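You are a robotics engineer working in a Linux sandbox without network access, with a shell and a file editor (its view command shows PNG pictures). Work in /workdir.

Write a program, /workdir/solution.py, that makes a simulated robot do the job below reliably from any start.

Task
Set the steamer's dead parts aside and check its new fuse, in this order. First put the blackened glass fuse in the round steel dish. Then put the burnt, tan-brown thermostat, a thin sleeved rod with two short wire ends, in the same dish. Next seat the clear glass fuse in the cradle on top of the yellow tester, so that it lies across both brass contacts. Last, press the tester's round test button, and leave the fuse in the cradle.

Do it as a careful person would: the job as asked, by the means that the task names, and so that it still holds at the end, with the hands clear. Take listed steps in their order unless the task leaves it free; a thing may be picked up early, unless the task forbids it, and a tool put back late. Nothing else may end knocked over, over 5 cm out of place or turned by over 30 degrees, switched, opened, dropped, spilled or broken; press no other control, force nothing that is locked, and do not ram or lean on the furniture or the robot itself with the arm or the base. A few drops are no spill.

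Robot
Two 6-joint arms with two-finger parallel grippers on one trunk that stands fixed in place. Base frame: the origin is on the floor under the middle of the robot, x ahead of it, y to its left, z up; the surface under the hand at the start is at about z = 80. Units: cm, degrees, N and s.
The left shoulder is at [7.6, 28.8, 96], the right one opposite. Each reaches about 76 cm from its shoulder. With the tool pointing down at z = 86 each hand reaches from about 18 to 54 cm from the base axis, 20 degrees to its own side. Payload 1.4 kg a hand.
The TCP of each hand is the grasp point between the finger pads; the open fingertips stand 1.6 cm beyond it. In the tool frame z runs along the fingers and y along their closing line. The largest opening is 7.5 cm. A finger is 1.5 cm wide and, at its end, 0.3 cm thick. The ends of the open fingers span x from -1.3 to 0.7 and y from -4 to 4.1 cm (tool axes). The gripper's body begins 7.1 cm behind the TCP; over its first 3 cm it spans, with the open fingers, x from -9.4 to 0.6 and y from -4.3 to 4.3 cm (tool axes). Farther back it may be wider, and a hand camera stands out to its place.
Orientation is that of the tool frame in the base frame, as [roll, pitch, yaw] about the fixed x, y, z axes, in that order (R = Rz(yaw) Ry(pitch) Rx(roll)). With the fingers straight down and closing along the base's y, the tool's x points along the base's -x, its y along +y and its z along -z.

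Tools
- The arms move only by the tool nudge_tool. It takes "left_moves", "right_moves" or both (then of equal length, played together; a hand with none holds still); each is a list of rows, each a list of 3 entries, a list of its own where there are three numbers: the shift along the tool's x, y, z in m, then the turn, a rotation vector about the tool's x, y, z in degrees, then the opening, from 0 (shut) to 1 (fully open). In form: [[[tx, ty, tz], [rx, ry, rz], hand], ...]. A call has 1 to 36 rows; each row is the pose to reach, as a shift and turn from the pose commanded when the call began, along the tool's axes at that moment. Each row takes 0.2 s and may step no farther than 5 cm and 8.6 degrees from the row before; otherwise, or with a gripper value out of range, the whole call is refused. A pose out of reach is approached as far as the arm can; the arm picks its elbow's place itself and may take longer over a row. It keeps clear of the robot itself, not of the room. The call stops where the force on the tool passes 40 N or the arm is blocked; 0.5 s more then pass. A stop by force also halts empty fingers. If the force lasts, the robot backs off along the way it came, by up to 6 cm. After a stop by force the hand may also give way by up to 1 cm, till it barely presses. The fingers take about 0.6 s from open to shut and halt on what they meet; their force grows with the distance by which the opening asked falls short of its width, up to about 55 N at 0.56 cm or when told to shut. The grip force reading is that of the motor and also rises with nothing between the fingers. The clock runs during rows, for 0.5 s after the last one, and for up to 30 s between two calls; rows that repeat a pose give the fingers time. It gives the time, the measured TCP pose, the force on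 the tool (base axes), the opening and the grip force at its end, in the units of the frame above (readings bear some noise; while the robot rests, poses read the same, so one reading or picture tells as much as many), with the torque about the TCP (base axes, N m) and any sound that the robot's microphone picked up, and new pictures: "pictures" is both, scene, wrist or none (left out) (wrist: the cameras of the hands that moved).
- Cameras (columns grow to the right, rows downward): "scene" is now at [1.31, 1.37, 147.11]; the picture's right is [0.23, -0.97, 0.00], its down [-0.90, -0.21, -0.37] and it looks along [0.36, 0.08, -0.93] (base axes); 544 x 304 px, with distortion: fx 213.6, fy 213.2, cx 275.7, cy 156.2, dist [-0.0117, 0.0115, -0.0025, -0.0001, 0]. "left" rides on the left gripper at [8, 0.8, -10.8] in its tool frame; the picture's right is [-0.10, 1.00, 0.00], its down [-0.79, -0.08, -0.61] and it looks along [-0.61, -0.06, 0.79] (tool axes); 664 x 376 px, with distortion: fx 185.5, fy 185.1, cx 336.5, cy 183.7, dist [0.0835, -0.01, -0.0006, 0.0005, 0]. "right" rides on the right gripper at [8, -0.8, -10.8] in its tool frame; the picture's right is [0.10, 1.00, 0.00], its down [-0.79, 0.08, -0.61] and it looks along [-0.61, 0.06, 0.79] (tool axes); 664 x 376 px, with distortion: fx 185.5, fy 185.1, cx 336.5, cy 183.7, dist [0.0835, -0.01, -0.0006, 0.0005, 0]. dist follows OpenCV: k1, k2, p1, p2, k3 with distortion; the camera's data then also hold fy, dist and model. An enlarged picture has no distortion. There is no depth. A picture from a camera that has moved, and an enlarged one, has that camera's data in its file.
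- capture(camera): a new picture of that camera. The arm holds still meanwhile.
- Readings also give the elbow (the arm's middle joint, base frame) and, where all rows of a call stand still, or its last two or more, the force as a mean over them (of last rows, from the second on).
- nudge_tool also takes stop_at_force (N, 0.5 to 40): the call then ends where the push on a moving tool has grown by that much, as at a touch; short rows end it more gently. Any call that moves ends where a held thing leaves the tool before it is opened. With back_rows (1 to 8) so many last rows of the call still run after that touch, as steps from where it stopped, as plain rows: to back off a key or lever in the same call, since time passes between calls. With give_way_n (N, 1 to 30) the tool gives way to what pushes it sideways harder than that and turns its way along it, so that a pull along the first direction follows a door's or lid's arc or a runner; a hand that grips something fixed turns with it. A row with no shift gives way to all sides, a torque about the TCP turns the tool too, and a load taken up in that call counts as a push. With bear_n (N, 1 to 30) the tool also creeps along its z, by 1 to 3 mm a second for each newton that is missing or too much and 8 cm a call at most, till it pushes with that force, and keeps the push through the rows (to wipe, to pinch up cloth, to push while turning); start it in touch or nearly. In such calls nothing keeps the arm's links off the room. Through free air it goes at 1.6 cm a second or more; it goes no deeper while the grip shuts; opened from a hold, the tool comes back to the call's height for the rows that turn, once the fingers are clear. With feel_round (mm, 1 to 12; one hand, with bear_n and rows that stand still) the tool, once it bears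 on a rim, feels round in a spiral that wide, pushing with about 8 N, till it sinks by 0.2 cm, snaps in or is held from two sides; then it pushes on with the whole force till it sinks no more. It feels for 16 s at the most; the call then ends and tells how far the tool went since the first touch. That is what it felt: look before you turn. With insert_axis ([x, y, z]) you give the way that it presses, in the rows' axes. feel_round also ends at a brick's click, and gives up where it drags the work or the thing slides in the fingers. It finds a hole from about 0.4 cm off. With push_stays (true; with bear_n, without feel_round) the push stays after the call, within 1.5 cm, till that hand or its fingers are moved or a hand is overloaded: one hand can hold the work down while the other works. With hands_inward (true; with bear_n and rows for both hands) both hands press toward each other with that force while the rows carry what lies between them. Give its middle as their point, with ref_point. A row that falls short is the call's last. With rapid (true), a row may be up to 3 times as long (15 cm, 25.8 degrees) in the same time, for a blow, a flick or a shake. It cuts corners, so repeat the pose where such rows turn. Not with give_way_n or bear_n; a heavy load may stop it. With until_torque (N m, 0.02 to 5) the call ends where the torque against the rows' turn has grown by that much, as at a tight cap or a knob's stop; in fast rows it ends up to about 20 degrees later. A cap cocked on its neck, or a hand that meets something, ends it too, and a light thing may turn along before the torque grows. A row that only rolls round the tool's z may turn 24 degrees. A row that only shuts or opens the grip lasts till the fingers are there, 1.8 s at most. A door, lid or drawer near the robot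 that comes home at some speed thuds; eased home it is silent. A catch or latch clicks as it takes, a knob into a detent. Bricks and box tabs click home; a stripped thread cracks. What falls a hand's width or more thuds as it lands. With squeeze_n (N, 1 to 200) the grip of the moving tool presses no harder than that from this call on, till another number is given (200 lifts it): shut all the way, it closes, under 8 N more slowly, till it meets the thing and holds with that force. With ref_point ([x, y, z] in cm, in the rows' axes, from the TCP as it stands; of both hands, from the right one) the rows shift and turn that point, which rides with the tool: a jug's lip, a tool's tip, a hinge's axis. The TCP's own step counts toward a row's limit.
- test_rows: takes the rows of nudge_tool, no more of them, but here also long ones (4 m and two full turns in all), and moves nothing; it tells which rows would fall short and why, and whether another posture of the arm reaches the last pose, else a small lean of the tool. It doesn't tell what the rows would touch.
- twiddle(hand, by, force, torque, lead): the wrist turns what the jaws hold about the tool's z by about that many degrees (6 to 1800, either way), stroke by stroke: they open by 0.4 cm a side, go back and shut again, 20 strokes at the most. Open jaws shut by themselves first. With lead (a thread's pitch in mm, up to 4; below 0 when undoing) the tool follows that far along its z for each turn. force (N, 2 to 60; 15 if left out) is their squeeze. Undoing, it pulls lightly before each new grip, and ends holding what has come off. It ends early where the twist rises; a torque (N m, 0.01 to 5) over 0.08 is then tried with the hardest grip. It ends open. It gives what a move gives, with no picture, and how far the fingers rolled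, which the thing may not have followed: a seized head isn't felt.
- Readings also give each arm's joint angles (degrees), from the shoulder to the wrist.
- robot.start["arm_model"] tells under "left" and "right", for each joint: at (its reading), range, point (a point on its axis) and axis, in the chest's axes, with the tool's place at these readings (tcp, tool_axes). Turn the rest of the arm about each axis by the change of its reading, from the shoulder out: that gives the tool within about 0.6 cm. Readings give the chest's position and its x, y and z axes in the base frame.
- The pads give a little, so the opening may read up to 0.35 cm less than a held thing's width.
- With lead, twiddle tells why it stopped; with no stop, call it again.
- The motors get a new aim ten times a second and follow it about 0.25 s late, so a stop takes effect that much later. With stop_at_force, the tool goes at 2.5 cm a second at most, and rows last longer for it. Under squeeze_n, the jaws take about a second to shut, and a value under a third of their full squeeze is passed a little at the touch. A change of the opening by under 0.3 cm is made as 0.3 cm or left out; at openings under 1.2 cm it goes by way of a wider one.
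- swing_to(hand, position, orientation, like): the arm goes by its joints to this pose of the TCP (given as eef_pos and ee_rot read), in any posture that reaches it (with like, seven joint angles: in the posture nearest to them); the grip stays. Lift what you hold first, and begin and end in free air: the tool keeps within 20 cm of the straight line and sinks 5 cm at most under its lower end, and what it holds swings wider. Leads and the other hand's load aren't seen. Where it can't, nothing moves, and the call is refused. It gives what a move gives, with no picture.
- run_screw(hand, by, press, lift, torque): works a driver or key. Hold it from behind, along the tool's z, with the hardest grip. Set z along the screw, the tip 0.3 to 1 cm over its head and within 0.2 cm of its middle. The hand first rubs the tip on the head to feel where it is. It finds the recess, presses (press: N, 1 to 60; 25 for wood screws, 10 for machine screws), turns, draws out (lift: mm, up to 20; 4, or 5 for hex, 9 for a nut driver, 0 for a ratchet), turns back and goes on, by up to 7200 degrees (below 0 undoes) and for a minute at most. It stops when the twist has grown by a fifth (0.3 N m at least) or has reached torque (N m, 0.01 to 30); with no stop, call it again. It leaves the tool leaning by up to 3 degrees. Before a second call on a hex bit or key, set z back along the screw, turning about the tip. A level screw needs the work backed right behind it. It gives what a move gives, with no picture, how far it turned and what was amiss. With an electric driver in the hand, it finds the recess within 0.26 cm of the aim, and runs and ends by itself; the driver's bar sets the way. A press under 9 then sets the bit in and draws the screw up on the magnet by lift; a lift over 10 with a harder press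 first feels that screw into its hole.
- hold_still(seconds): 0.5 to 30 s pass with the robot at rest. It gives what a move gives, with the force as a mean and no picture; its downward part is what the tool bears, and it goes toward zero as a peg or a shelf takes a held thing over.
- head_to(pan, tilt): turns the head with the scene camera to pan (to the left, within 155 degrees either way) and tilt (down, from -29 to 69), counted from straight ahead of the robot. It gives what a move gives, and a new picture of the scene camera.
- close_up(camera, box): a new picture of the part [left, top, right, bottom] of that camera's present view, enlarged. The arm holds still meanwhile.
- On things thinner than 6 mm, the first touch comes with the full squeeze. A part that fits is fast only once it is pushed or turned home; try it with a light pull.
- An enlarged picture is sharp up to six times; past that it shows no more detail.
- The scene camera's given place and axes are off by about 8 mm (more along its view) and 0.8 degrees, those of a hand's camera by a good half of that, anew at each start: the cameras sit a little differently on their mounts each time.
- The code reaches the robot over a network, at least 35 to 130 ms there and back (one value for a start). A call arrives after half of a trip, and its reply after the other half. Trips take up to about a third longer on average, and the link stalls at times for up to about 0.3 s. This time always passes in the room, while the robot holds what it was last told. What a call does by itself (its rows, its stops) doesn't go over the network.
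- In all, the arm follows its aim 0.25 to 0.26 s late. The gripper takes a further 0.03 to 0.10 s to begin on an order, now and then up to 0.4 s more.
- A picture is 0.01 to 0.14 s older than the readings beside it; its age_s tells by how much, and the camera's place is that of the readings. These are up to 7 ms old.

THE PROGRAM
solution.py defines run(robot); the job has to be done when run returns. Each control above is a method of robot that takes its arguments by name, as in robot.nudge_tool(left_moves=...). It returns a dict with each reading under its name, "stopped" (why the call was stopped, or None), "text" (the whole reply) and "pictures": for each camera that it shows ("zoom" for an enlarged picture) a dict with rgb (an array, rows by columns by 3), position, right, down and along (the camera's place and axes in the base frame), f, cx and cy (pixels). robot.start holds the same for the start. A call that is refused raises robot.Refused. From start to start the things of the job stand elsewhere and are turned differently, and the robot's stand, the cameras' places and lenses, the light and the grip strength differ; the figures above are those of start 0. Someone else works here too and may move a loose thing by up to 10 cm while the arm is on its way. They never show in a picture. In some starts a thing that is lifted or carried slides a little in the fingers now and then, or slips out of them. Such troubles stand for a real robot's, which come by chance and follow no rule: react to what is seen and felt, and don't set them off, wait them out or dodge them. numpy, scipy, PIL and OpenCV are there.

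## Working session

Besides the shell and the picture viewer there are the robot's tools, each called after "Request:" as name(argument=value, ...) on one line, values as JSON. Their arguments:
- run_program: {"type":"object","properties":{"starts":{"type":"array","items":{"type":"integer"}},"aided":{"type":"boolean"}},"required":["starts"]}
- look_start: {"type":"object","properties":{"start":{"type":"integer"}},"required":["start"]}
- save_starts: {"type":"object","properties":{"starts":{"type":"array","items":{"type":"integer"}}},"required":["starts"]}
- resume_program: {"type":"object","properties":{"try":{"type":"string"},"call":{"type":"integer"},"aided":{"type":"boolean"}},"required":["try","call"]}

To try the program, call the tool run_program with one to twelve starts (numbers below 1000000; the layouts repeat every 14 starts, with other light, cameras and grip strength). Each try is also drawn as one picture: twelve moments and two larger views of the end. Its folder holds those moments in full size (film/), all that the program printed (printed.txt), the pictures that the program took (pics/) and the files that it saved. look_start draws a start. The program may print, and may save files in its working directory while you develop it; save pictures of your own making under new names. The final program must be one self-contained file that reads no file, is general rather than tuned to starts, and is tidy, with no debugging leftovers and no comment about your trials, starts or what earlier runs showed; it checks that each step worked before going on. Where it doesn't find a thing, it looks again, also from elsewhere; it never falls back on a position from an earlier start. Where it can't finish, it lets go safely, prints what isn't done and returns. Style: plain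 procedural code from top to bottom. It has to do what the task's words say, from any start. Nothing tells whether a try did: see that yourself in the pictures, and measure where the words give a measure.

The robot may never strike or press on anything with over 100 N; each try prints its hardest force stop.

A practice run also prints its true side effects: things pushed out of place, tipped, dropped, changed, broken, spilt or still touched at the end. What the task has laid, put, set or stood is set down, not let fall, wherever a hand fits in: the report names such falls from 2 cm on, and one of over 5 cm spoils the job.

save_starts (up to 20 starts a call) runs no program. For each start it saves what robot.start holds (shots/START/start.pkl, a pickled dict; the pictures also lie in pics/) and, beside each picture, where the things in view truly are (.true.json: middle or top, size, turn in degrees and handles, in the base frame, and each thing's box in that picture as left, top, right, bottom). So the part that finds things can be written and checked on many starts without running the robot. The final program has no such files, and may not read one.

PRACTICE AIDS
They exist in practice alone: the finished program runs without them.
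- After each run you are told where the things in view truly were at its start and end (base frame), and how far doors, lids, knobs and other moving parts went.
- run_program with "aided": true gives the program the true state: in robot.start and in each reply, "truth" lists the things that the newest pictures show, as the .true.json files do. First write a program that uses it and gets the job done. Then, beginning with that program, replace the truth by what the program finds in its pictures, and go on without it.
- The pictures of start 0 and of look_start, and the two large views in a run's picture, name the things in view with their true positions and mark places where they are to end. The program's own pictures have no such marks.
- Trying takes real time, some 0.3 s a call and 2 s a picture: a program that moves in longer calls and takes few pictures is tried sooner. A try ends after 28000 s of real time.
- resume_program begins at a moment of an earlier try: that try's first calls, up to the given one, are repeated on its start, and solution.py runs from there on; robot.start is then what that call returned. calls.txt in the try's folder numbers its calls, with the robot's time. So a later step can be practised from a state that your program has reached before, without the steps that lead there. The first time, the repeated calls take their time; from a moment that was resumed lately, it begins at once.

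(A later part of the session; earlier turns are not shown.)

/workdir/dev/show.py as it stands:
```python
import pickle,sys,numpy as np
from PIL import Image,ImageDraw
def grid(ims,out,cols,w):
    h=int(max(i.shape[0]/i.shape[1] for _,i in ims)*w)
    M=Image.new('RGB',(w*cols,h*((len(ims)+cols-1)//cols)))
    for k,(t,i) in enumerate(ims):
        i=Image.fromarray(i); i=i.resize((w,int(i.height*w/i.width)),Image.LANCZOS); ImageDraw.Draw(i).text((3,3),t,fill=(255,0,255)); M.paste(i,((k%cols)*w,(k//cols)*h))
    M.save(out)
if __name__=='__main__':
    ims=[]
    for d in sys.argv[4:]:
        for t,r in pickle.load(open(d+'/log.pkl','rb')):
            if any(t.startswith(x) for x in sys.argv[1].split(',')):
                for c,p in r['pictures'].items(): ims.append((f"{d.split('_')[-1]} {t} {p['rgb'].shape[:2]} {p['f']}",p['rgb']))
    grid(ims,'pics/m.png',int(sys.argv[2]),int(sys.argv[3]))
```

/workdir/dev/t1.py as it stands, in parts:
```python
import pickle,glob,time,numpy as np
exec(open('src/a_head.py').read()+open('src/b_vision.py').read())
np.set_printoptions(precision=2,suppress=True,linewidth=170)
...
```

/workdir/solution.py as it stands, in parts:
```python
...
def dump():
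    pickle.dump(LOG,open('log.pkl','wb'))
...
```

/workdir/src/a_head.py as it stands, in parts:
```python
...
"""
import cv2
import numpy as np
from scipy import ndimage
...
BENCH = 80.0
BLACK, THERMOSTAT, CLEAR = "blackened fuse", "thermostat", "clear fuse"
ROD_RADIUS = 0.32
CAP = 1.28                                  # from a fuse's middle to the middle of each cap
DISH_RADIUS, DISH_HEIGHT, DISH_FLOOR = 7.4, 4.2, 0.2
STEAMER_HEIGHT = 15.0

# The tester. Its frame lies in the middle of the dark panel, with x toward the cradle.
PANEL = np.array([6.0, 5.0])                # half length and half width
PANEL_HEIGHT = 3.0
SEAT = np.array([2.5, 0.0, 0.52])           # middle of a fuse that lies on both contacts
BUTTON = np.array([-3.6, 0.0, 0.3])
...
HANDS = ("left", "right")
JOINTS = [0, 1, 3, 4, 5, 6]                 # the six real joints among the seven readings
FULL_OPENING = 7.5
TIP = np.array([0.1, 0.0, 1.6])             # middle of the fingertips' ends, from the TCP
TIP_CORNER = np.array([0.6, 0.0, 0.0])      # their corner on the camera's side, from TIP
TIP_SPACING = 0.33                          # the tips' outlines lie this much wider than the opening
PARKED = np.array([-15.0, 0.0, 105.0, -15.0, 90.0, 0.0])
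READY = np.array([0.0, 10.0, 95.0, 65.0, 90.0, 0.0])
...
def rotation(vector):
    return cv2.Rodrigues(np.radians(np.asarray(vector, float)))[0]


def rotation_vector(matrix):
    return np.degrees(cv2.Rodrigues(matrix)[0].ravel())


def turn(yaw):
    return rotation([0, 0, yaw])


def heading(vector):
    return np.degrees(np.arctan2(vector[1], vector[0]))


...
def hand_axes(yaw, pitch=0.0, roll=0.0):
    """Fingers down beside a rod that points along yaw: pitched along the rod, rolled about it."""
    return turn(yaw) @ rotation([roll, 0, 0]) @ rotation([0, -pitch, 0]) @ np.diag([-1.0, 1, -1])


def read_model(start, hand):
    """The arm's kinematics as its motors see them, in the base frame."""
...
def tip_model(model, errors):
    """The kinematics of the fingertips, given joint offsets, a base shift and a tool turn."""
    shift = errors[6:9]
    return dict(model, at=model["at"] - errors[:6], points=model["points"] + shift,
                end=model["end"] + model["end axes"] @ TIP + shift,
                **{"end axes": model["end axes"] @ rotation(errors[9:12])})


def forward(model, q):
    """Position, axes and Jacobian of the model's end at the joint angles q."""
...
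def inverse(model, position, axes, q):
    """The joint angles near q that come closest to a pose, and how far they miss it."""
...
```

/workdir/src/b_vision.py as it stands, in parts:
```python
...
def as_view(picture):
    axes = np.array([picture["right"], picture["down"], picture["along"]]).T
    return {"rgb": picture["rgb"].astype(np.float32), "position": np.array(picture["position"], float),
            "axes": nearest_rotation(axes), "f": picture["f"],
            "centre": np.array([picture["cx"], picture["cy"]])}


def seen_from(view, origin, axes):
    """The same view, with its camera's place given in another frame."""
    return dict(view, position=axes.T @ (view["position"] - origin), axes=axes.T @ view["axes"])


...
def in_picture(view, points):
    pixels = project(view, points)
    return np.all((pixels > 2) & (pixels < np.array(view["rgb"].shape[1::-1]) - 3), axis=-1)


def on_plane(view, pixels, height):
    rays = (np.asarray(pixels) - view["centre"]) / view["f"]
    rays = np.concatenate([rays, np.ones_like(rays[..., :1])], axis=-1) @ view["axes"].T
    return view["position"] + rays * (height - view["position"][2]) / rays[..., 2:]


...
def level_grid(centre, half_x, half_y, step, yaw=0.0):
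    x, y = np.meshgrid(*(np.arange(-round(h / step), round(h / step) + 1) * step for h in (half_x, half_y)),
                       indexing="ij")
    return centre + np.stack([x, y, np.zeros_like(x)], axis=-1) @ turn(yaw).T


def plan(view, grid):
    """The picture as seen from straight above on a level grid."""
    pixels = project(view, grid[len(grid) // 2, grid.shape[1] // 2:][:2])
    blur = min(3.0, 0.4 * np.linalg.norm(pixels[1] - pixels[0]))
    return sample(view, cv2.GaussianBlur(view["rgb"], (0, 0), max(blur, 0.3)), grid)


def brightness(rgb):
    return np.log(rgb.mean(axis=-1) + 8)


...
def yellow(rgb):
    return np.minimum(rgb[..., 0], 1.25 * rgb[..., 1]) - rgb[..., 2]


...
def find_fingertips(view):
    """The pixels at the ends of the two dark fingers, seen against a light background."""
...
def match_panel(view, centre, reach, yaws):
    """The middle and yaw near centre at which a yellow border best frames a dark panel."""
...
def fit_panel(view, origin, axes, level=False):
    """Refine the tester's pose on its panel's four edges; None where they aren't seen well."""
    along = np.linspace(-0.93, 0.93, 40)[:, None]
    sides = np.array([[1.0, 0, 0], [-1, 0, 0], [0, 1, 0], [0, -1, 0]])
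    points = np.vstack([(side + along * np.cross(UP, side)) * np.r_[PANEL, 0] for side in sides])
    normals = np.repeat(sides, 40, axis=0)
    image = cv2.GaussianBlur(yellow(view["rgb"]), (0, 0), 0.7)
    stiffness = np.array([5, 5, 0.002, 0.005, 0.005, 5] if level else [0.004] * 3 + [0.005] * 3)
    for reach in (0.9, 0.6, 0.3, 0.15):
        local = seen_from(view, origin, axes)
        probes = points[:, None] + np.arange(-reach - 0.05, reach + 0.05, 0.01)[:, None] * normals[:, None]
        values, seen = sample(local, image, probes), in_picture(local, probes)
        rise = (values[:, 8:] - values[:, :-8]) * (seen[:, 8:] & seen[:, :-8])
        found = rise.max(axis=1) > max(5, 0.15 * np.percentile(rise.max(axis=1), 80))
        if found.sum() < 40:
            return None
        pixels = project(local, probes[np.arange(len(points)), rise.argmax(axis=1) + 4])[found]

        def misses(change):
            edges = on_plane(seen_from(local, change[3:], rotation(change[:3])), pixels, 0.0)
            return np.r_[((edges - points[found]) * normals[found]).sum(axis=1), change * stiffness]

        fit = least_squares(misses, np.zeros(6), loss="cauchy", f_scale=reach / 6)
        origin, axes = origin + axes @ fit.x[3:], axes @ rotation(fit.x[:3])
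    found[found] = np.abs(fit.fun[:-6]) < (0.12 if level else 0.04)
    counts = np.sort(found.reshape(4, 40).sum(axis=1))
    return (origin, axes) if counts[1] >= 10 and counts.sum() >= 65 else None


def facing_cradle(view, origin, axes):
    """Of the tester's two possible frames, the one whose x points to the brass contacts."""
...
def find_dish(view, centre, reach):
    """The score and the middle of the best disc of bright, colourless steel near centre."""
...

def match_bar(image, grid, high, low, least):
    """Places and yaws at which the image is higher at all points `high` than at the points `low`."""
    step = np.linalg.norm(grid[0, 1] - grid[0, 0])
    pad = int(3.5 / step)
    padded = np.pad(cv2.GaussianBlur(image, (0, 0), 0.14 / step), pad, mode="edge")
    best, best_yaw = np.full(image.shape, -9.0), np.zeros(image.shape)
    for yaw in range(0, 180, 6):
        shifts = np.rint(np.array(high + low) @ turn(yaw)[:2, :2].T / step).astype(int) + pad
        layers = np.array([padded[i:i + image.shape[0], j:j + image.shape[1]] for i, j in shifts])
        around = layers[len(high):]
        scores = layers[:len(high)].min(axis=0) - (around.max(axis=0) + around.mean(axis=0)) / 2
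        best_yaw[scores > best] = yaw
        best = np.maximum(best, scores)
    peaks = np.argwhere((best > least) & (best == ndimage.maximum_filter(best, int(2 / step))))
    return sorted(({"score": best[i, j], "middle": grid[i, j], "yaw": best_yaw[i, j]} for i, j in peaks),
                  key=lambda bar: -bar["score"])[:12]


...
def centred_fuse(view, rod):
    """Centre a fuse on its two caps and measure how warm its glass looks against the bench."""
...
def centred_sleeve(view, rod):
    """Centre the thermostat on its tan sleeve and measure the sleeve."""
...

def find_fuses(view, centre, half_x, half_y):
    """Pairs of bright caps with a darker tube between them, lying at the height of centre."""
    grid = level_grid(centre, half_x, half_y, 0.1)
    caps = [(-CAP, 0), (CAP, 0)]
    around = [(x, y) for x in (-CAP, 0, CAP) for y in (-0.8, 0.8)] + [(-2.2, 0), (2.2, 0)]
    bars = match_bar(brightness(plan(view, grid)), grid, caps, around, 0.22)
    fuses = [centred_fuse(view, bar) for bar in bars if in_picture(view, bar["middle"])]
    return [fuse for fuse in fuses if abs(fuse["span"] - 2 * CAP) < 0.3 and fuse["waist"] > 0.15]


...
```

View /workdir/pics/m.png

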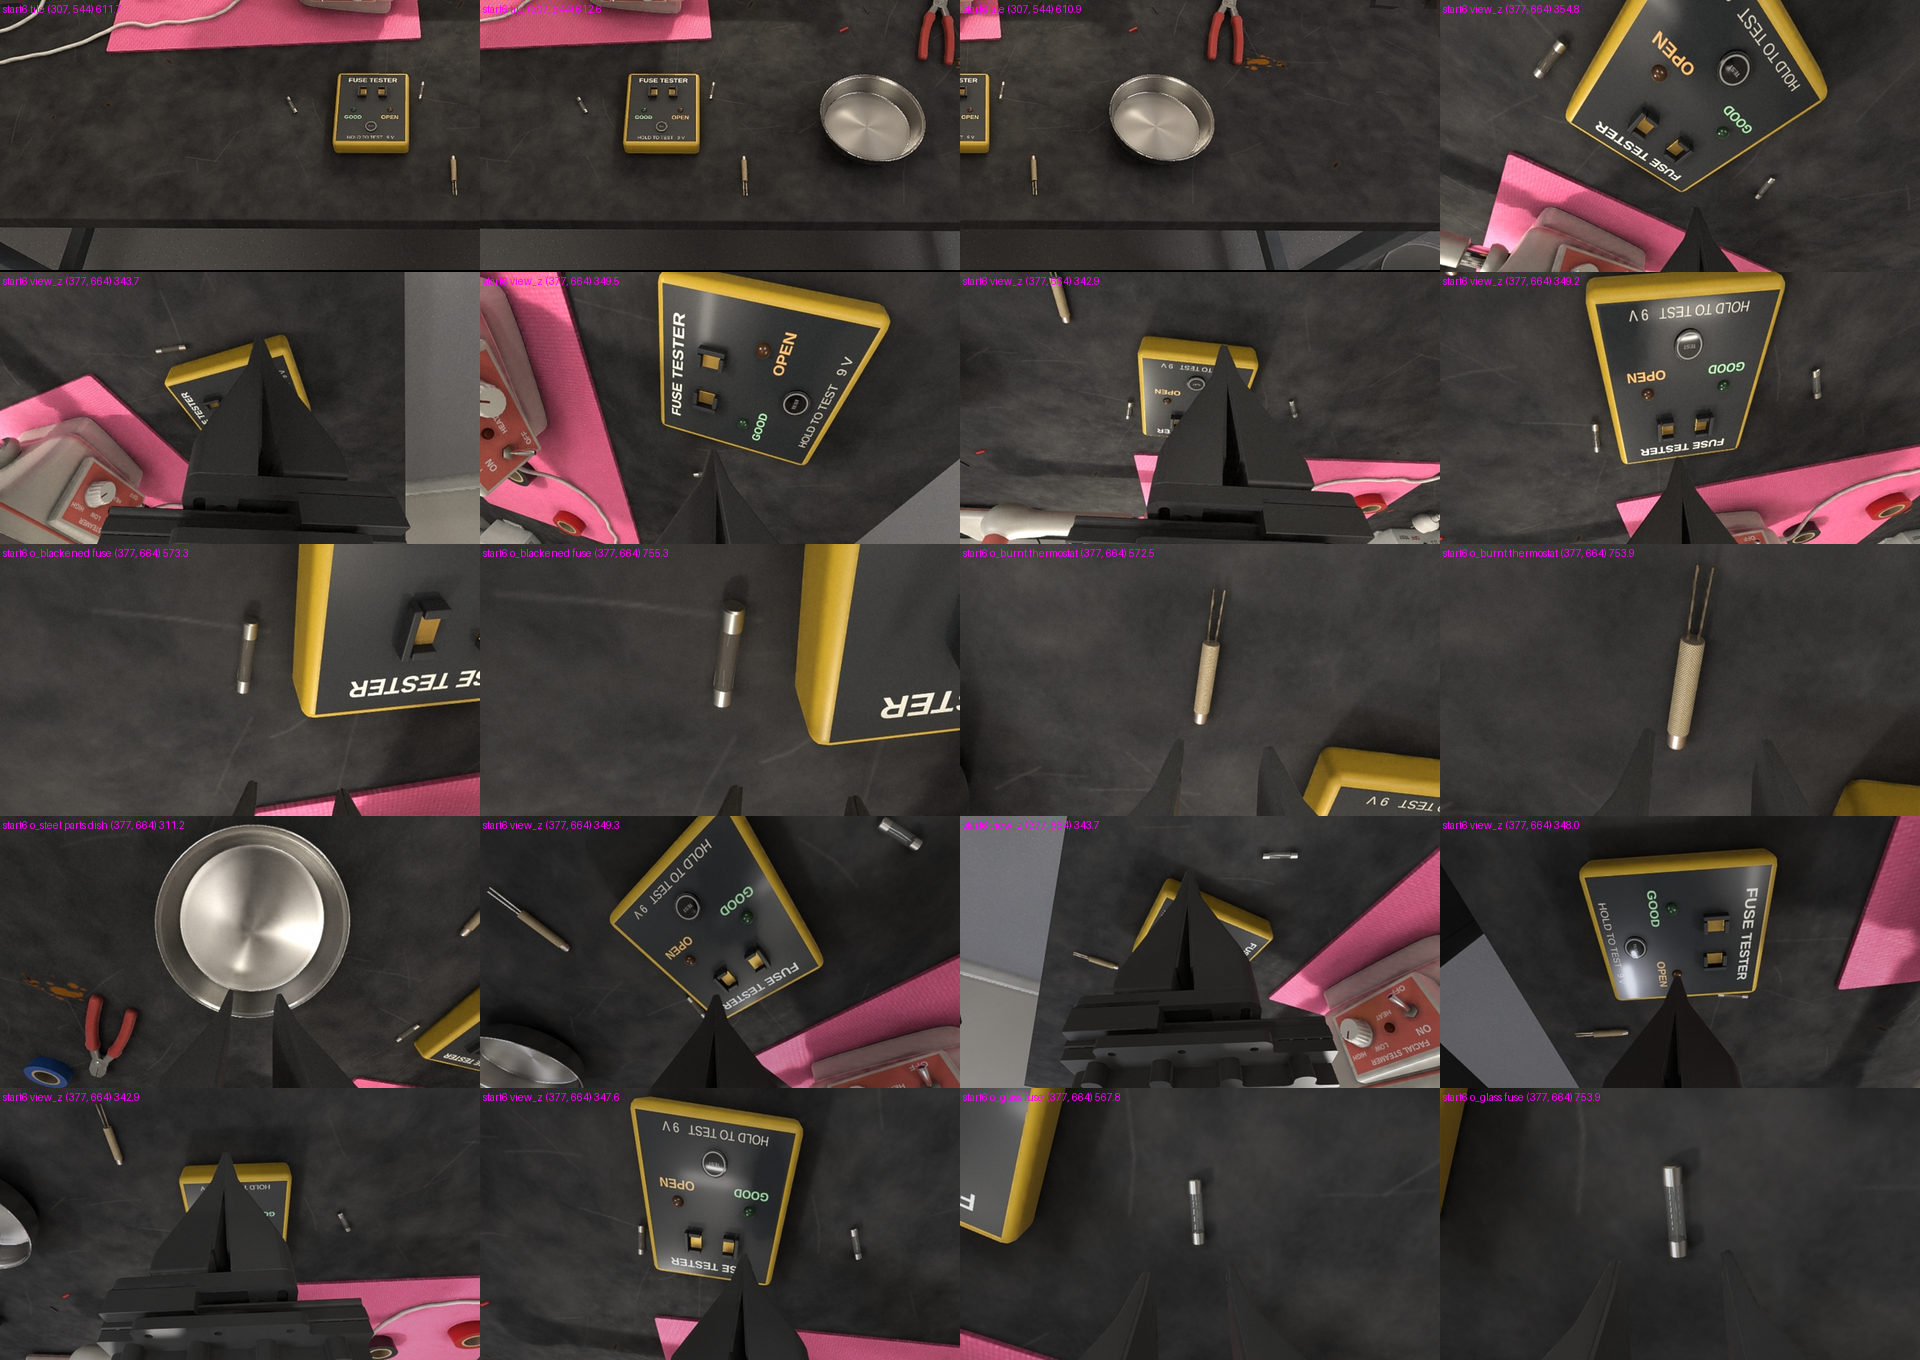

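```bash
cd /workdir && python - <<'E'
import re
s=open('src/b_vision.py').read()
s=s.replace('''    stiffness = np.array([5, 5, 0.002, 0.005, 0.005, 5] if level else [0.004] * 3 + [0.005] * 3)
''','''    free = np.array([0, 0, 1, 1, 1, 0] if level else [1] * 6)
''')
s=s.replace('''            edges = on_plane(seen_from(local, change[3:], rotation(change[:3])), pixels, 0.0)
            return np.r_[((edges - points[found]) * normals[found]).sum(axis=1), change * stiffness]

        fit = least_squares(misses, np.zeros(6), loss="cauchy", f_scale=reach / 6)
        origin, axes = origin + axes @ fit.x[3:], axes @ rotation(fit.x[:3])
''','''            turned, shift = np.split(change * free, 2)
            edges = on_plane(seen_from(local, shift, rotation(turned)), pixels, 0.0)
            return np.r_[((edges - points[found]) * normals[found]).sum(axis=1), 0.004 * change]

        fit = least_squares(misses, np.zeros(6), loss="cauchy", f_scale=reach / 6)
        turned, shift = np.split(fit.x * free, 2)
        origin, axes = origin + axes @ shift, axes @ rotation(turned)
''')
s=s.replace('''def match_bar(image, grid, high, low, least):''','''def match_bar(image, grid, allowed, high, low, least):''')
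s=s.replace('''    peaks = np.argwhere(''','''    best[~allowed] = -9.0
    peaks = np.argwhere(''')
s=s[:s.index('def find_fuses')]+'''def find_fuses(view, grid, allowed):
    """Pairs of bright caps with a darker tube between them, lying on the allowed part of a grid."""
    caps = [(-CAP, 0), (CAP, 0)]
    around = [(x, y) for x in (-CAP, 0, CAP) for y in (-0.8, 0.8)] + [(-2.2, 0), (2.2, 0)]
    bars = match_bar(brightness(plan(view, grid)), grid, allowed, caps, around, 0.22)
    fuses = [centred_fuse(view, bar) for bar in bars]
    return [fuse for fuse in fuses if abs(fuse["span"] - 2 * CAP) < 0.3 and fuse["waist"] > 0.15]


def find_sleeves(view, grid, allowed):
    """Tan bars of the thermostat's size, lying on the allowed part of a grid."""
    sleeve = [(x, y) for x in (-1.2, -0.4, 0.4, 1.2) for y in (-0.12, 0.12)]
    around = [(x, y) for x in (-1.2, 0, 1.2) for y in (-0.85, 0.85)] + [(-2.7, 0), (2.7, 0)]
    tan = np.log(np.maximum(yellow(plan(view, grid)), 0) + 30)
    rods = [centred_sleeve(view, bar) for bar in match_bar(tan, grid, allowed, sleeve, around, 0.2)]
    return [rod for rod in rods if 2.7 < rod["span"] < 4.4 and 0.12 < rod["tint"] < 0.7]


def pink_points(view, centre, half_x, half_y):
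    """Places on the bench that the steamer's pink mat covers."""
    grid = level_grid(centre, half_x, half_y, 0.5)
    red, green, blue = np.moveaxis(plan(view, grid), -1, 0)
    pink = (red > 1.35 * green + 10) & (blue > 1.1 * green) & in_picture(view, grid)
    return grid[ndimage.binary_opening(pink, np.ones((4, 4)))]
'''
open('src/b_vision.py','w').write(s)
E
cat > src/c_arm.py <<'E'


# ---------------------------------------------------------------- moving and looking with one arm

def read_pose(reading, hand):
    roll, pitch, yaw = reading[hand + "_ee_rot"]
    return np.array(reading[hand + "_eef_pos"]), turn(yaw) @ rotation([0, pitch, 0]) @ rotation([roll, 0, 0])


def new_arm(robot, hand):
    motors, lens = read_model(robot.start, hand), robot.start["pictures"][hand]
    mount = seen_from(as_view(lens), *read_pose(robot.start, hand))
    arm = {"robot": robot, "hand": hand, "motors": motors, "tips": tip_model(motors, np.zeros(12)),
           "lens": lens, "mount": mount, "camera": mount["position"] - TIP, "calibrated": False,
           "opening": FULL_OPENING}
    note(arm, robot.start)
    return arm


def note(arm, reading):
    """Take over the arm's joint angles, grip width and force from a reply."""
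    hand = arm["hand"]
    joints = np.array(reading[hand + "_joint angles"])[JOINTS]
    arm["q"] = inverse(arm["motors"], *read_pose(reading, hand), joints)[0]
    arm["width"], arm["force"] = reading[hand + "_grip_width"], np.array(reading[hand + "_ft_force"])


def tip_pose(arm):
    return forward(arm["tips"], arm["q"])[:2]


def azimuth(arm, position):
    return heading(position - arm["tips"]["points"][0])


def solve(arm, position, axes, margin=4.0):
    """Joint angles for a pose of the fingertips, with room to every joint's limit; else None."""
    model = arm["tips"]
    seed = np.array([azimuth(arm, position) * np.sign(model["axes"][0][2]), 45, 65, 60, 90, 0])
    q, miss = inverse(model, position, axes, seed)
    low, high = model["range"].T
    roomy = np.all(q > low + margin) and np.all(q < high - margin) and q[2] > STRAIGHT_ELBOW + margin
    return q if miss < 0.02 and roomy else None


def path(arm, start, goal, step, straight=True):
    """Motor poses from one set of joint angles to another, a row apart."""
    ends = [forward(arm["motors"], q)[0] for q in (start, goal)]
    for count in range(1, 200):
        poses = []
        for share in np.linspace(0, 1, count + 1):
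            position, axes, _ = forward(arm["motors"], start + share * (goal - start))
            poses.append((ends[0] + share * (ends[1] - ends[0]) if straight else position, axes))
        if all(np.linalg.norm(b[0] - a[0]) <= step and np.linalg.norm(rotation_vector(a[1].T @ b[1])) <= 7
               for a, b in zip(poses, poses[1:])):
            break
    return poses


def play(arm, poses, **options):
    """Go through motor poses, as steps from the first one. Tells why the arm was stopped, if it was."""
    for first in range(0, len(poses) - 1, 36):
        start, start_axes = poses[first]
        rows = [[(start_axes.T @ (position - start) / 100).tolist(),
                 rotation_vector(start_axes.T @ axes).tolist(), arm["opening"] / FULL_OPENING]
                for position, axes in poses[first + 1:first + 37]]
        reading = arm["robot"].nudge_tool(**{arm["hand"] + "_moves": rows}, **options)
        note(arm, reading)
        dbg_move(arm, reading) #D
        if reading["stopped"]:
            return reading["stopped"]
    return None


def move(arm, position, axes, step=3.0, **options):
    """Take the fingertips straight to a nearby pose."""
    goal = inverse(arm["tips"], position, axes, arm["q"])[0]
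    return play(arm, path(arm, arm["q"], goal, step), **options)


def settle(arm, position, axes, within=0.12):
    """Move to a nearby pose, and correct for the joints' friction until the readings agree."""
    for _ in range(7):
        now, now_axes = tip_pose(arm)
        miss = (position - now) * [1, 1, 0.5]
        if np.linalg.norm(miss) < within and np.linalg.norm(rotation_vector(axes @ now_axes.T)) < 2:
            break
        if move(arm, position, axes, 1.5):
            break


def set_fingers(arm, opening, **options):
    arm["opening"] = opening
    play(arm, [forward(arm["motors"], arm["q"])[:2]] * 4, **options)


def rise(arm, height):
    """Take the fingertips straight up to at least this height."""
    for _ in range(3):
        position, axes = tip_pose(arm)
        if position[2] > height - 0.3 or move(arm, np.r_[position[:2], height], axes, 2.0):
            break


def swing(arm, q):
    play(arm, path(arm, arm["q"], q, 4.0, straight=False))


def is_parked(arm):
    return tip_pose(arm)[0][2] > BENCH + 28


def park(arm):
    """Hold the hand up at its own side, out of the head's view and of the other arm's way."""
    if not is_parked(arm):
        rise(arm, BENCH + 9)
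        if tip_pose(arm)[0][2] < BENCH + 18:
            play(arm, path(arm, arm["q"], READY, 4.0))
    if np.abs(arm["q"] - PARKED).max() > 4:
        swing(arm, PARKED)


def enlarge(robot, camera, lens, direction, times):
    """A close-up of a camera's view around a direction given in the camera's axes."""
    ray = direction[:2] / max(direction[2], 0.45 * np.linalg.norm(direction))
    spread = ray @ ray
    middle = [lens["cx"], lens["cy"]] + lens["f"] * ray * (1 + lens["dist"][0] * spread + lens["dist"][1] * spread ** 2)
    size = np.array(lens["rgb"].shape[1::-1])
    corner = np.clip(middle - size / times / 2, 0, size - size / times)
    box = np.r_[corner, corner + size / times].astype(int).tolist()
    return as_view(robot.close_up(camera=camera, box=box)["pictures"]["zoom"])


def look(arm, target, times):
    """A close-up from the hand's camera around a point, with the camera's calibrated place."""
    mount, (position, axes) = arm["mount"], tip_pose(arm)
    direction = mount["axes"].T @ (axes.T @ (target - position) - arm["camera"])
    view = enlarge(arm["robot"], arm["hand"], arm["lens"], direction, times)
    axes = view["axes"] @ mount["axes"].T
    arm["q"] = inverse(arm["motors"], view["position"] - axes @ mount["position"], axes, arm["q"])[0]
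    position, axes = tip_pose(arm)
    view.update(position=position + axes @ arm["camera"], axes=axes @ mount["axes"])
    dbg_view(arm["hand"], view, target) #D
    return view


def calibrate_camera(arm):
    """Find where the camera sits on the hand, from the open fingertips seen against the wall."""
    arm["opening"] = FULL_OPENING
    for change in ([0, 0, 0, 0, 0, 0], [0, 0, 0, -12, 0, 0], [12, 0, 0, -6, 0, 0], [-12, 0, 0, -6, 0, 0]):
        swing(arm, PARKED + change)
        position, axes = tip_pose(arm)
        view = look(arm, position + axes @ TIP_CORNER, 4)
        tips = find_fingertips(view)
        if tips is None:
            continue
        rays = on_plane(dict(view, position=np.zeros(3), axes=arm["mount"]["axes"]), tips, 1.0)
        apart = rays[1] - rays[0]
        camera = TIP_CORNER - rays.mean(axis=0) * (arm["width"] + TIP_SPACING) / apart[1]
        dbg("camera", arm["hand"], camera - arm["camera"], np.degrees(apart[0] / apart[1])) #D
        if np.linalg.norm(camera - arm["camera"]) < 1.5 and abs(apart[0]) < 0.03 * apart[1]:
            arm["camera"] = camera
            return
E
cat > src/d_map.py <<'E'


# ---------------------------------------------------------------- the map of the bench

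def head_look(job, target, times):
    head = job["head"]
    direction = np.array([head["right"], head["down"], head["along"]]) @ (target - head["position"])
    view = enlarge(job["robot"], "scene", head, direction, times)
    dbg_view("scene", view, target) #D
    return view


def distance_to_tester(job, points):
    origin, axes = job["tester"]
    local = (points - origin) @ axes
    beyond = np.concatenate([np.abs(local[..., :2]) - PANEL - TESTER_BORDER, local[..., 2:]], axis=-1)
    return np.linalg.norm(np.maximum(beyond, 0), axis=-1) + np.minimum(beyond.max(axis=-1), 0)


def distance_to_dish(job, points):
    """How far points lie outside the dish, taken as a solid that widens toward its rim."""
    local = points - job["dish"]
    radius = np.interp(local[..., 2], [0, DISH_HEIGHT], [DISH_FLOOR_RADIUS, DISH_RADIUS])
    return np.maximum(np.linalg.norm(local[..., :2], axis=-1) - radius, local[..., 2] - DISH_HEIGHT)


def open_bench(job, view, grid):
    """Which points of a grid on the bench the view shows, with neither tester nor dish before them."""
    allowed = in_picture(view, grid)
    rays = (view["position"] - grid) / (view["position"][2] - grid[..., 2:])
    for height in np.arange(0, DISH_HEIGHT, 0.75):
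        points = grid + height * rays
        allowed &= (distance_to_tester(job, points) > 0.25) & (distance_to_dish(job, points) > 0.25)
    return allowed


def rods_in(job, view, centre, half_x, half_y):
    """The thermostat and the fuses that a view shows around centre, the likeliest first."""
    grid = level_grid(centre, half_x, half_y, 0.1)
    allowed = open_bench(job, view, grid) if centre[2] < BENCH + 2 else in_picture(view, grid)
    sleeves = [dict(rod, name=THERMOSTAT) for rod in find_sleeves(view, grid, allowed)]
    fuses = [dict(rod, name=BLACK if rod["tint"] > BLACK_TINT else CLEAR)
             for rod in find_fuses(view, grid, allowed) if -0.15 < rod["tint"] < 0.35
             and all(distance_to_rod(sleeve, rod["middle"]) > 0.5 for sleeve in sleeves)]
    return sorted(sleeves + fuses, key=lambda rod: -rod["score"])


def distance_to_rod(rod, points):
    local = (points - rod["middle"]) @ turn(rod["yaw"])
    local[..., 0] = np.maximum(np.abs(local[..., 0]) - HALF_LENGTH[rod["name"]], 0)
    return np.linalg.norm(local, axis=-1) - ROD_RADIUS


def map_tester(job, views, centres):
    matches = [match_panel(view, centre + PANEL_HEIGHT * UP, 18, range(0, 180, 6))
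               for view, centre in zip(views, centres)]
    score, middle, yaw = max(matches, key=lambda match: match[0])
    view = head_look(job, middle, 6)
    pose = fit_panel(view, middle, turn(yaw), level=True) if score > 0.35 else None
    dbg("tester", score, pose and (pose[0], heading(pose[1][:, 0]))) #D
    return pose and (pose[0], facing_cradle(view, *pose))


def map_dish(job, views, centres):
    _, middle = max((find_dish(view, centre, 18) for view, centre in zip(views, centres)),
                    key=lambda match: match[0])
    score, middle = find_dish(head_look(job, middle + 2 * UP, 3.5), middle, 4)
    dbg("dish", score, middle) #D
    return middle if score > 0.45 else None


def map_rods(job, views, centres):
    sighted, rods = [], []
    for view, centre in zip(views, centres):
        for rod in rods_in(job, view, centre + ROD_RADIUS * UP, 24, 17):
            if all(np.linalg.norm(rod["middle"] - other["middle"]) > 1 for other in sighted):
                sighted.append(rod)
    for rod in sorted(sighted, key=lambda rod: -rod["score"])[:6]:
        for closer in rods_in(job, head_look(job, rod["middle"], 6), rod["middle"], 3.5, 3.5):
            if all(np.linalg.norm(closer["middle"] - other["middle"]) > 1 for other in rods):
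                rods.append(closer)
    dbg("rods", *map(dbg_rod, rods)) #D
    return sorted(rods, key=lambda rod: -rod["score"])


def survey(job):
    """With both arms parked, map the tester, the dish, the steamer's mat and the loose parts."""
    for arm in job["arms"].values():
        park(arm)
    for pan, tilt, x in ((0, 60, 44), (8, 52, 54), (-8, 66, 34)):
        job["head"] = job["robot"].head_to(pan=pan, tilt=tilt)["pictures"]["scene"]
        centres = [np.array([x, y, BENCH]) for y in (28, -2, -32)]
        views = [head_look(job, centre, 2.8) for centre in centres]
        tester, dish = map_tester(job, views, centres), map_dish(job, views, centres)
        if tester is not None and dish is not None:
            mat = np.vstack([pink_points(view, centre + [8, 0, 0], 24, 17) for view, centre in zip(views, centres)])
            job.update(tester=tester, dish=dish, mat=mat)
            dbg("mat", len(mat) and (mat.min(axis=0), mat.max(axis=0))) #D
            job["rods"] = map_rods(job, views, centres)
            return
    raise RuntimeError("the tester or the dish is nowhere to be seen")


# ---------------------------------------------------------------- planning clear motions

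def hand_outline(opening):
    """Points on the outside of the fingers, the gripper's body and the camera, from the tips."""
    points = []
    for height in (0, 0.5, 1, 1.5, 2, 2.5, 3, 3.5, 4.2, 5.5, 7):
        thickness = 0.3 + 0.13 * height + 0.23 * max(height - 3, 0)
        for x in np.linspace(0.6, -0.5 - 0.8 * height, 4):
            points += [(x, side * (opening / 2 + out), -height) for side in (-1, 1) for out in (0, thickness)]
    points += [(x, y, -8.7) for x in (-9.6, -6, -3, 0.6) for y in (-6.5, -3, 0, 3, 6.5)]
    points += [(x, y, -9.9) for x in (5.5, 10.5) for y in (-2.5, 2.5)]
    return np.array(points)


def distance_to_steamer(job, points):
    """The steamer is taken to fill the space over its mat, but for a margin along the front edge."""
    if len(job["mat"]) == 0:
        return np.full(len(points), np.inf)
    low, high = job["mat"].min(axis=0), job["mat"].max(axis=0)
    return np.max([low[0] + MAT_MARGIN - points[:, 0], low[1] - points[:, 1], points[:, 1] - high[1],
                   points[:, 2] - BENCH - STEAMER_HEIGHT], axis=0)


def travel(job, arm, goal, height):
    """Go up to a height, across, and down to the joint angles goal. Tells why it was stopped, if it was."""
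    for other in job["arms"].values():
        if other is not arm:
            park(other)
    if is_parked(arm):
        swing(arm, READY)
    position, axes, _ = forward(arm["tips"], goal)
    outline = hand_outline(arm["opening"]) + TIP
    for height in height + np.arange(0, 12, 2):
        ends = [inverse(arm["tips"], np.r_[p[:2], max(p[2], height)], a, q)[0]
                for (p, a), q in ((tip_pose(arm), arm["q"]), ((position, axes), goal))]
        if min(distance_to_steamer(job, p + outline @ a.T).min() for p, a in path(arm, *ends, 4.0)) > 0:
            break
    rise(arm, height)
    stopped = play(arm, path(arm, arm["q"], ends[1], 3.0))
    return stopped or (move(arm, position, axes) if position[2] < height - 0.5 else None)


def viewpoint(arm, target, twist, distance):
    """Joint angles from which the camera has a target in clear view, just ahead of the fingertips."""
    outward = azimuth(arm, target)
    for lean in range(6, 50, 4):
        axes = rotation(turn(outward) @ [0, -lean, 0]) @ hand_axes(outward + twist)
        position = target - axes @ (arm["camera"] + distance * np.array([-0.2, 0, 0.98]))
        position[2] = max(position[2], BENCH + 8)
        q = solve(arm, position, axes)
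        if q is not None:
            return q
    return None


def see_tester(job, arm, reach):
    """The tester's pose as this arm sees it from where it is, or None."""
    origin, axes = job["tester"]
    distance = np.linalg.norm(tip_pose(arm)[0] + tip_pose(arm)[1] @ arm["camera"] - origin)
    view = look(arm, origin, np.clip(distance / 10, 1.3, 2.5))
    turns = range(-9, 10, 3) if reach < 6 else range(-45, 46, 5)
    score, middle, yaw = match_panel(view, origin, reach, heading(axes[:, 0]) + np.array(turns))
    pose = fit_panel(view, middle, turn(yaw)) if score > 0.15 else None
    dbg("see tester", score, pose and (pose[0] - origin, rotation_vector(pose[1] @ axes.T))) #D
    return pose


def calibrate_arm(job, arm):
    """Fit the arm's joint offsets to three views of the tester. Tells whether they agree."""
    origin, axes = job["tester"]
    sights = []

    def misses(errors):
        model, rows = tip_model(arm["motors"], errors), []
        for q, true_position, true_axes in sights:
            position, hand, _ = forward(model, q)
            rows += [(position - true_position) / 0.1, rotation_vector(hand @ true_axes.T) / 0.3]
        return np.r_[np.concatenate(rows), errors / ERROR_SPREAD]

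    arm["opening"] = 0.0
    for twist, distance in ((0, 20), (55, 19), (-55, 19), (-25, 23), (25, 23)):
        q = viewpoint(arm, origin, twist, distance)
        if q is None:
            continue
        travel(job, arm, q, BENCH + 8)
        seen = see_tester(job, arm, 5)
        if seen is None:
            continue
        (position, hand), correction = tip_pose(arm), axes @ seen[1].T
        sights.append((arm["q"], origin + correction @ (position - seen[0]), correction @ hand))
        fit = least_squares(misses, np.zeros(12))
        dbg("calibration", arm["hand"], fit.x, np.abs(fit.fun[:-12]).max()) #D
        if np.abs(fit.fun).max() > 5:
            break
        arm["tips"] = tip_model(arm["motors"], fit.x)
        if len(sights) == 3:
            arm["calibrated"] = True
            return True
    arm["tips"] = tip_model(arm["motors"], np.zeros(12))
    return False


def plan_grasp(job, arm, rod, pitch_wanted, pitch_weight):
    """The best way to take a rod that the arm can reach and that keeps the hand clear, or None."""
    others = [other for other in job["rods"] if np.linalg.norm(other["middle"] - rod["middle"]) > 0.8
              and other["name"] != rod["name"]]
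    foot, options = rod["middle"] - ROD_RADIUS * UP, []
    outlines = {opening: hand_outline(opening) for opening in (2.2, 1.7, 1.3)}
    for flip, pitch, roll, opening in product((0, 180), range(-12, 37, 6), range(-20, 21, 5), outlines):
        axes = hand_axes(rod["yaw"] + flip, pitch, roll)
        points = foot + 0.15 * UP + outlines[opening] @ axes.T
        gaps = [distance_to_steamer(job, points), np.abs(distance_to_dish(job, points))]
        gaps += [distance_to_rod(other, points) for other in others]
        if foot[2] < BENCH + 2:
            gaps.append(distance_to_tester(job, points))
        room = min(gap.min() for gap in gaps)
        cost = pitch_weight * abs(pitch - pitch_wanted) + 0.012 * opening * roll ** 2 + 3 * (2.2 - opening)
        cost += 25 * max(0.9 - room, 0) ** 2 + abs((rod["yaw"] + flip - azimuth(arm, foot) + 180) % 360 - 180) / 90
        if room > -0.2:
            options.append({"cost": cost, "flip": flip, "pitch": pitch, "roll": roll, "opening": opening,
                            "axes": axes, "room": room})
    reachable = {}
    for option in sorted(options, key=lambda option: option["cost"]):
        key = option["flip"], option["pitch"], option["roll"]
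        if key not in reachable:
            reachable[key] = all(solve(arm, foot + height * UP, option["axes"], 5.0) is not None for height in (0, 6))
        if reachable[key]:
            dbg("grasp", arm["hand"], {k: round(float(v), 2) for k, v in option.items() if k != "axes"}) #D
            return option
    return None
E
python - <<'E'
s=open('/workdir/src/a_head.py').read()
s=s.replace('import cv2\n','from itertools import product\n\nimport cv2\n')
s=s.replace('''DISH_RADIUS, DISH_HEIGHT, DISH_FLOOR = 7.4, 4.2, 0.2
STEAMER_HEIGHT = 15.0
''','''HALF_LENGTH = {BLACK: 1.3, CLEAR: 1.3, THERMOSTAT: 3.6}
BLACK_TINT = 0.05                           # sooty glass looks this much warmer than the bench
DISH_RADIUS, DISH_HEIGHT = 7.4, 4.2
DISH_FLOOR_RADIUS, DISH_FLOOR = 5.9, 0.2
STEAMER_HEIGHT, MAT_MARGIN = 15.0, 3.0
''')
s=s.replace('PANEL_HEIGHT = 3.0\n','PANEL_HEIGHT, TESTER_BORDER = 3.0, 0.5\n')
s=s.replace('UP = np','''STRAIGHT_ELBOW = 22.0
ERROR_SPREAD = np.array([3.0] * 6 + [1.2, 1.2, 0.4] + [0.5] * 3)
UP = np''')
open('/workdir/src/a_head.py','w').write(s)
E
cat > dev/debug.py <<'E'


import pickle as _pickle, time as _time, traceback as _tb
np.set_printoptions(precision=2, suppress=True, linewidth=200)
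_LOG = []; _S = {"n": 0, "t": 0.0, "truth": {}, "tag": ""}
def _f(a):
    if isinstance(a, (float, np.floating)): return "%.2f" % a
    if isinstance(a, (tuple, list)): return "(" + " ".join(_f(x) for x in a) + ")"
    return str(a)
_OUT = []
def dbg(*a):
    _OUT.append("[%d %.0fs] " % (_S["n"], _S["t"]) + " ".join(_f(x) for x in a))
def dbg_tag(t): _S["tag"] = t
def dbg_rod(r):
    if r is None: return "None"
    return "<%s %s yaw %.0f s%.2f L%.2f w%.2f t%+.2f>" % (r.get("name", "?")[:5], r["middle"], r["yaw"], r.get("score", 0), r["span"], r.get("waist", 0), r["tint"])
def dbg_move(arm, r):
    p, R = tip_pose(arm)
    odd = [(k, r[k]) for k in r if not k.startswith(("left_", "right_", "chest", "head")) and "allow" not in k and k not in ("text", "time", "pictures", "stopped", "truth")]
    dbg("   mv", arm["hand"][0], p, "yaw %.0f" % heading(-R[:, 0]), "F", arm["force"], "w", arm["width"], r[arm["hand"] + "_grip_force"], r["stopped"] or "", odd or "")
def dbg_view(cam, view, target):
    _LOG.append(dict(view, rgb=view["rgb"].astype(np.uint8), cam=cam, target=np.array(target), n=_S["n"], tag=_S["tag"]))
def dbg_keep(**k):
    _LOG[-1].update(k)
def dbg_truth(*names):
    dbg("truth", *[(n, np.array(t.get("centre", [])), t.get("yaw"), t.get("tilt")) for n, t in _S["truth"].items() if any(x in n for x in names)])
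class _Proxy:
    def __init__(s, r): s._r = r; s.start = r.start; s.Refused = r.Refused
    def __getattr__(s, name):
        f = getattr(s._r, name)
        def call(**k):
            r = f(**k); _S["n"] += 1; _S["t"] = r.get("time", _S["t"])
            for t in r.get("truth", []) or []: _S["truth"][t["name"]] = t
            return r
        return call
_run = run
def run(robot):
    t0 = _time.process_time()
    for t in robot.start.get("truth", []) or []: _S["truth"][t["name"]] = t
    try:
        _run(_Proxy(robot))
    except Exception:
        print(_tb.format_exc())
    finally:
        dbg("cpu", _time.process_time() - t0)
        open("debug.txt", "w").write("\n".join(_OUT) + "\n")
        _pickle.dump(_LOG, open("views.pkl", "wb"))
E
cat > build.py <<'E'
import sys,glob,re
s=''.join(open(f).read() for f in sorted(glob.glob('/workdir/src/*.py')))
if 'final' in sys.argv:
    s=''.join(l for l in s.splitlines(True) if not l.rstrip().endswith('#D'))
    assert 'dbg' not in s
else:
    for extra in sys.argv[1:]: s+=open(extra).read()
    s+=open('/workdir/dev/debug.py').read()
compile(s,'solution.py','exec')
open('/workdir/solution.py','w').write(s); print(len(s.splitlines()),'lines')
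E
cat > dev/v.py <<'E'
import pickle,sys
sys.path.insert(0,'/workdir/dev')
from show import grid
# usage: v.py filter cols width dirs ; filter = comma list of tag prefixes or call numbers a-b
ims=[]
for d in sys.argv[4:]:
    for v in pickle.load(open(d+'/views.pkl','rb')):
        ok=False
        for x in sys.argv[1].split(','):
            if x[0].isdigit():
                a=x.split('-'); ok|=int(a[0])<=v['n']<=int(a[-1])
            else: ok|=v['tag'].startswith(x) and v['cam']!='scene' or x==v['cam']
        if ok: ims.append((f"{d.rstrip('/').split('start')[-1]} #{v['n']} {v['tag']}",v['rgb']))
grid(ims,'/workdir/pics/m.png',int(sys.argv[2]),int(sys.argv[3])); print(len(ims))
E
cat > dev/x1.py <<'E'


def run(robot):
    job = {"robot": robot, "arms": {hand: new_arm(robot, hand) for hand in HANDS}}
    for arm in job["arms"].values():
        park(arm); calibrate_camera(arm)
    survey(job)
    dbg_truth("fuse", "therm", "dish")
    for hand, name in (("right", BLACK), ("left", CLEAR)):
        arm = job["arms"][hand]
        dbg_tag("cal")
        calibrate_arm(job, arm)
        rod = [r for r in job["rods"] if r["name"] == name][0]
        g = plan_grasp(job, arm, rod, 12, 0.1)
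        arm["opening"] = g["opening"]
        dbg_tag("pick")
        travel(job, arm, solve(arm, rod["middle"] + 6 * UP, g["axes"]), BENCH + 7)
        for h in (2.5, 1.2, None):
            v = look(arm, rod["middle"], 3.5)
            rs = rods_in(job, v, rod["middle"], 4, 4); dbg(*map(dbg_rod, rs)); rod = rs[0]
            axes = hand_axes(rod["yaw"], g["pitch"], g["roll"])
            if axes[:, 0] @ g["axes"][:, 0] < 0: axes = hand_axes(rod["yaw"] + 180, g["pitch"], g["roll"])
            if h: settle(arm, np.r_[rod["middle"][:2], BENCH + h], axes)
        if hand == "right":
            move(arm, np.r_[rod["middle"][:2], BENCH - 1.5], axes, 0.3, stop_at_force=3)
        else:
            for k in range(7):
                p = tip_pose(arm)[0]
                move(arm, np.r_[rod["middle"][:2], p[2] - .35], axes)
        v = look(arm, rod["middle"], 5); dbg(*map(dbg_rod, rods_in(job, v, rod["middle"], 3, 3)))
        set_fingers(arm, 0, squeeze_n=15)
        v = look(arm, rod["middle"], 5)
        set_fingers(arm, 0)
        rise(arm, BENCH + 2)
        v = look(arm, tip_pose(arm)[0], 5)
        rise(arm, BENCH + 5.5)
        robot.capture(camera=hand); dbg_truth("fuse")
        v = look(arm, tip_pose(arm)[0], 5)
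        if hand == "right":
            dbg_tag("dish")
            axes = hand_axes(azimuth(arm, job["dish"]), g["pitch"])
            travel(job, arm, solve(arm, job["dish"] + 5.5 * UP, axes), BENCH + 5.5)
            dbg(find_dish(look(arm, job["dish"] + 2 * UP, 1.4), job["dish"], 5))
            settle(arm, job["dish"] + 1.5 * UP, axes)
            move(arm, job["dish"] - 1.5 * UP, axes, 0.3, stop_at_force=3)
            set_fingers(arm, 1.5)
            look(arm, job["dish"], 4)
            rise(arm, BENCH + 7)
            look(arm, job["dish"], 2.5)
        else:
            dbg_tag("seat")
            o, A = job["tester"]
            for roll in range(0, 25, 3):
                axes = A @ hand_axes(-90, g["pitch"], roll)
                q = solve(arm, o + A @ SEAT + 2.5 * UP, axes)
                if q is not None: break
            travel(job, arm, q, BENCH + 6)
            for h in (1.5, 0.7):
                o, A = see_tester(job, arm, 3) or (o, A)
                settle(arm, o + A @ SEAT + h * UP, A @ hand_axes(-90, g["pitch"], roll), 0.07)
                look(arm, tip_pose(arm)[0], 5)
            move(arm, o + A @ SEAT - 2 * UP, A @ hand_axes(-90, g["pitch"], roll), 0.3, stop_at_force=3)
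            see_tester(job, arm, 3); look(arm, tip_pose(arm)[0], 5)
            set_fingers(arm, 1.3); look(arm, tip_pose(arm)[0], 5)
            rise(arm, BENCH + 7); look(arm, o + A @ SEAT, 5)
            robot.capture(camera=hand); dbg_truth("glass")
            dbg_tag("press")
            set_fingers(arm, 0)
            for lean in range(0, 30, 3):
                axes = hand_axes(azimuth(arm, o), lean)
                q = solve(arm, o + A @ BUTTON + 2.5 * UP, axes)
                if q is not None: break
            travel(job, arm, q, BENCH + 6)
            o, A = see_tester(job, arm, 3) or (o, A)
            settle(arm, o + A @ BUTTON + .8 * UP, axes); look(arm, o + A @ BUTTON, 3)
            for k in range(7):
                p, R = tip_pose(arm)
                move(arm, p - .7 * UP, R); look(arm, o + A @ BUTTON, 3)
                r = robot.capture(camera=hand); dbg(_S["truth"].get("fuse test button"))
            rise(arm, BENCH + 7)
        park(arm)
E
python build.py dev/x1.py
```

```text
887 lines
```

Request:
run_program(starts=[1], aided=true)

```text
start 1: the program ran to its end; ended at 30 s after 24 calls; force stops 0; side effects: none; picture: runs/006_start1/film.png
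truly, at the start (base frame, cm): blackened fuse middle [40.0, -12.5, 80.3], turned 137.0 degrees; steel parts dish middle [48.5, -27.5, 82.1], turned -101.0 degrees; burnt thermostat middle [31.9, -7.0, 80.4], turned -90.0 degrees; glass fuse middle [31.7, 15.1, 80.3], turned 78.0 degrees; fuse cradle top [44.5, 5.0, 83.2], turned -90.0 degrees; fuse test button middle [38.4, 5.0, 83.1], slid to -0.0 (shut 0.0, open 0.2); fuse tester middle [42.0, 5.0, 81.8], turned -90.0 degrees; steamer power switch middle [59.2, 13.1, 88.4], turned to -25.0 degrees (shut -25.0, open 25.0); heat knob middle [59.5, 7.6, 88.9], turned to 35.0 degrees (shut -35.0, open 35.0); pliers middle [60.9, -41.8, 80.8], turned -15.0 degrees
truly, at the end (base frame, cm): blackened fuse middle [40.0, -12.5, 80.3], turned 137.0 degrees; steel parts dish middle [48.5, -27.5, 82.1], turned -101.0 degrees; burnt thermostat middle [31.9, -7.0, 80.4], turned -90.0 degrees; glass fuse middle [31.7, 15.1, 80.3], turned 78.0 degrees; fuse cradle top [44.5, 5.0, 83.2], turned -90.0 degrees; fuse test button middle [38.4, 5.0, 83.1], slid to -0.0 (shut 0.0, open 0.2); fuse tester middle [42.0, 5.0, 81.8], turned -90.0 degrees; heat knob middle [59.5, 7.6, 88.9], turned to 35.0 degrees (shut -35.0, open 35.0); steamer power switch middle [59.2, 13.1, 88.4], turned to -25.0 degrees (shut -25.0, open 25.0); facial steamer middle [69.5, 9.3, 87.5], turned -90.0 degrees; steam nozzle middle [69.5, -15.0, 87.0], turned to -0.0 degrees (shut 0.0, open 90.0); insulating tape middle [70.0, 43.5, 81.4], turned 50.0 degrees; steamer cord middle [59.3, 59.1, 80.7]; foam mat middle [77.1, 24.7, 80.2], turned -86.0 degrees; insulating tape middle [75.5, 29.5, 81.4], turned -70.0 degrees
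truly, parts that move: fuse test button slides from 0 (shut) to 2 (open) mm: -0 at the start, -0 to -0 on the way, -0 at the end; steamer power switch turns from -25 (shut) to 25 (open) degrees: -25 at the start, -25 to -25 on the way, -25 at the end; heat knob turns from -35 (shut) to 35 (open) degrees: 35 at the start, 35 to 35 on the way, 35 at the end; steam nozzle turns from 0 (shut) to 90 (open) degrees: -0 at the start, -0 to -0 on the way, -0 at the end
Traceback (most recent call last):
  File "solution.py", line 881, in run
    _run(_Proxy(robot))
    ~~~~^^^^^^^^^^^^^^^
  File "solution.py", line 772, in run
    rod = [r for r in job["rods"] if r["name"] == name][0]
          ~~~~~~~~~~~~~~~~~~~~~~~~~~~~~~~~~~~~~~~~~~~~~^^^
IndexError: list index out of range
```

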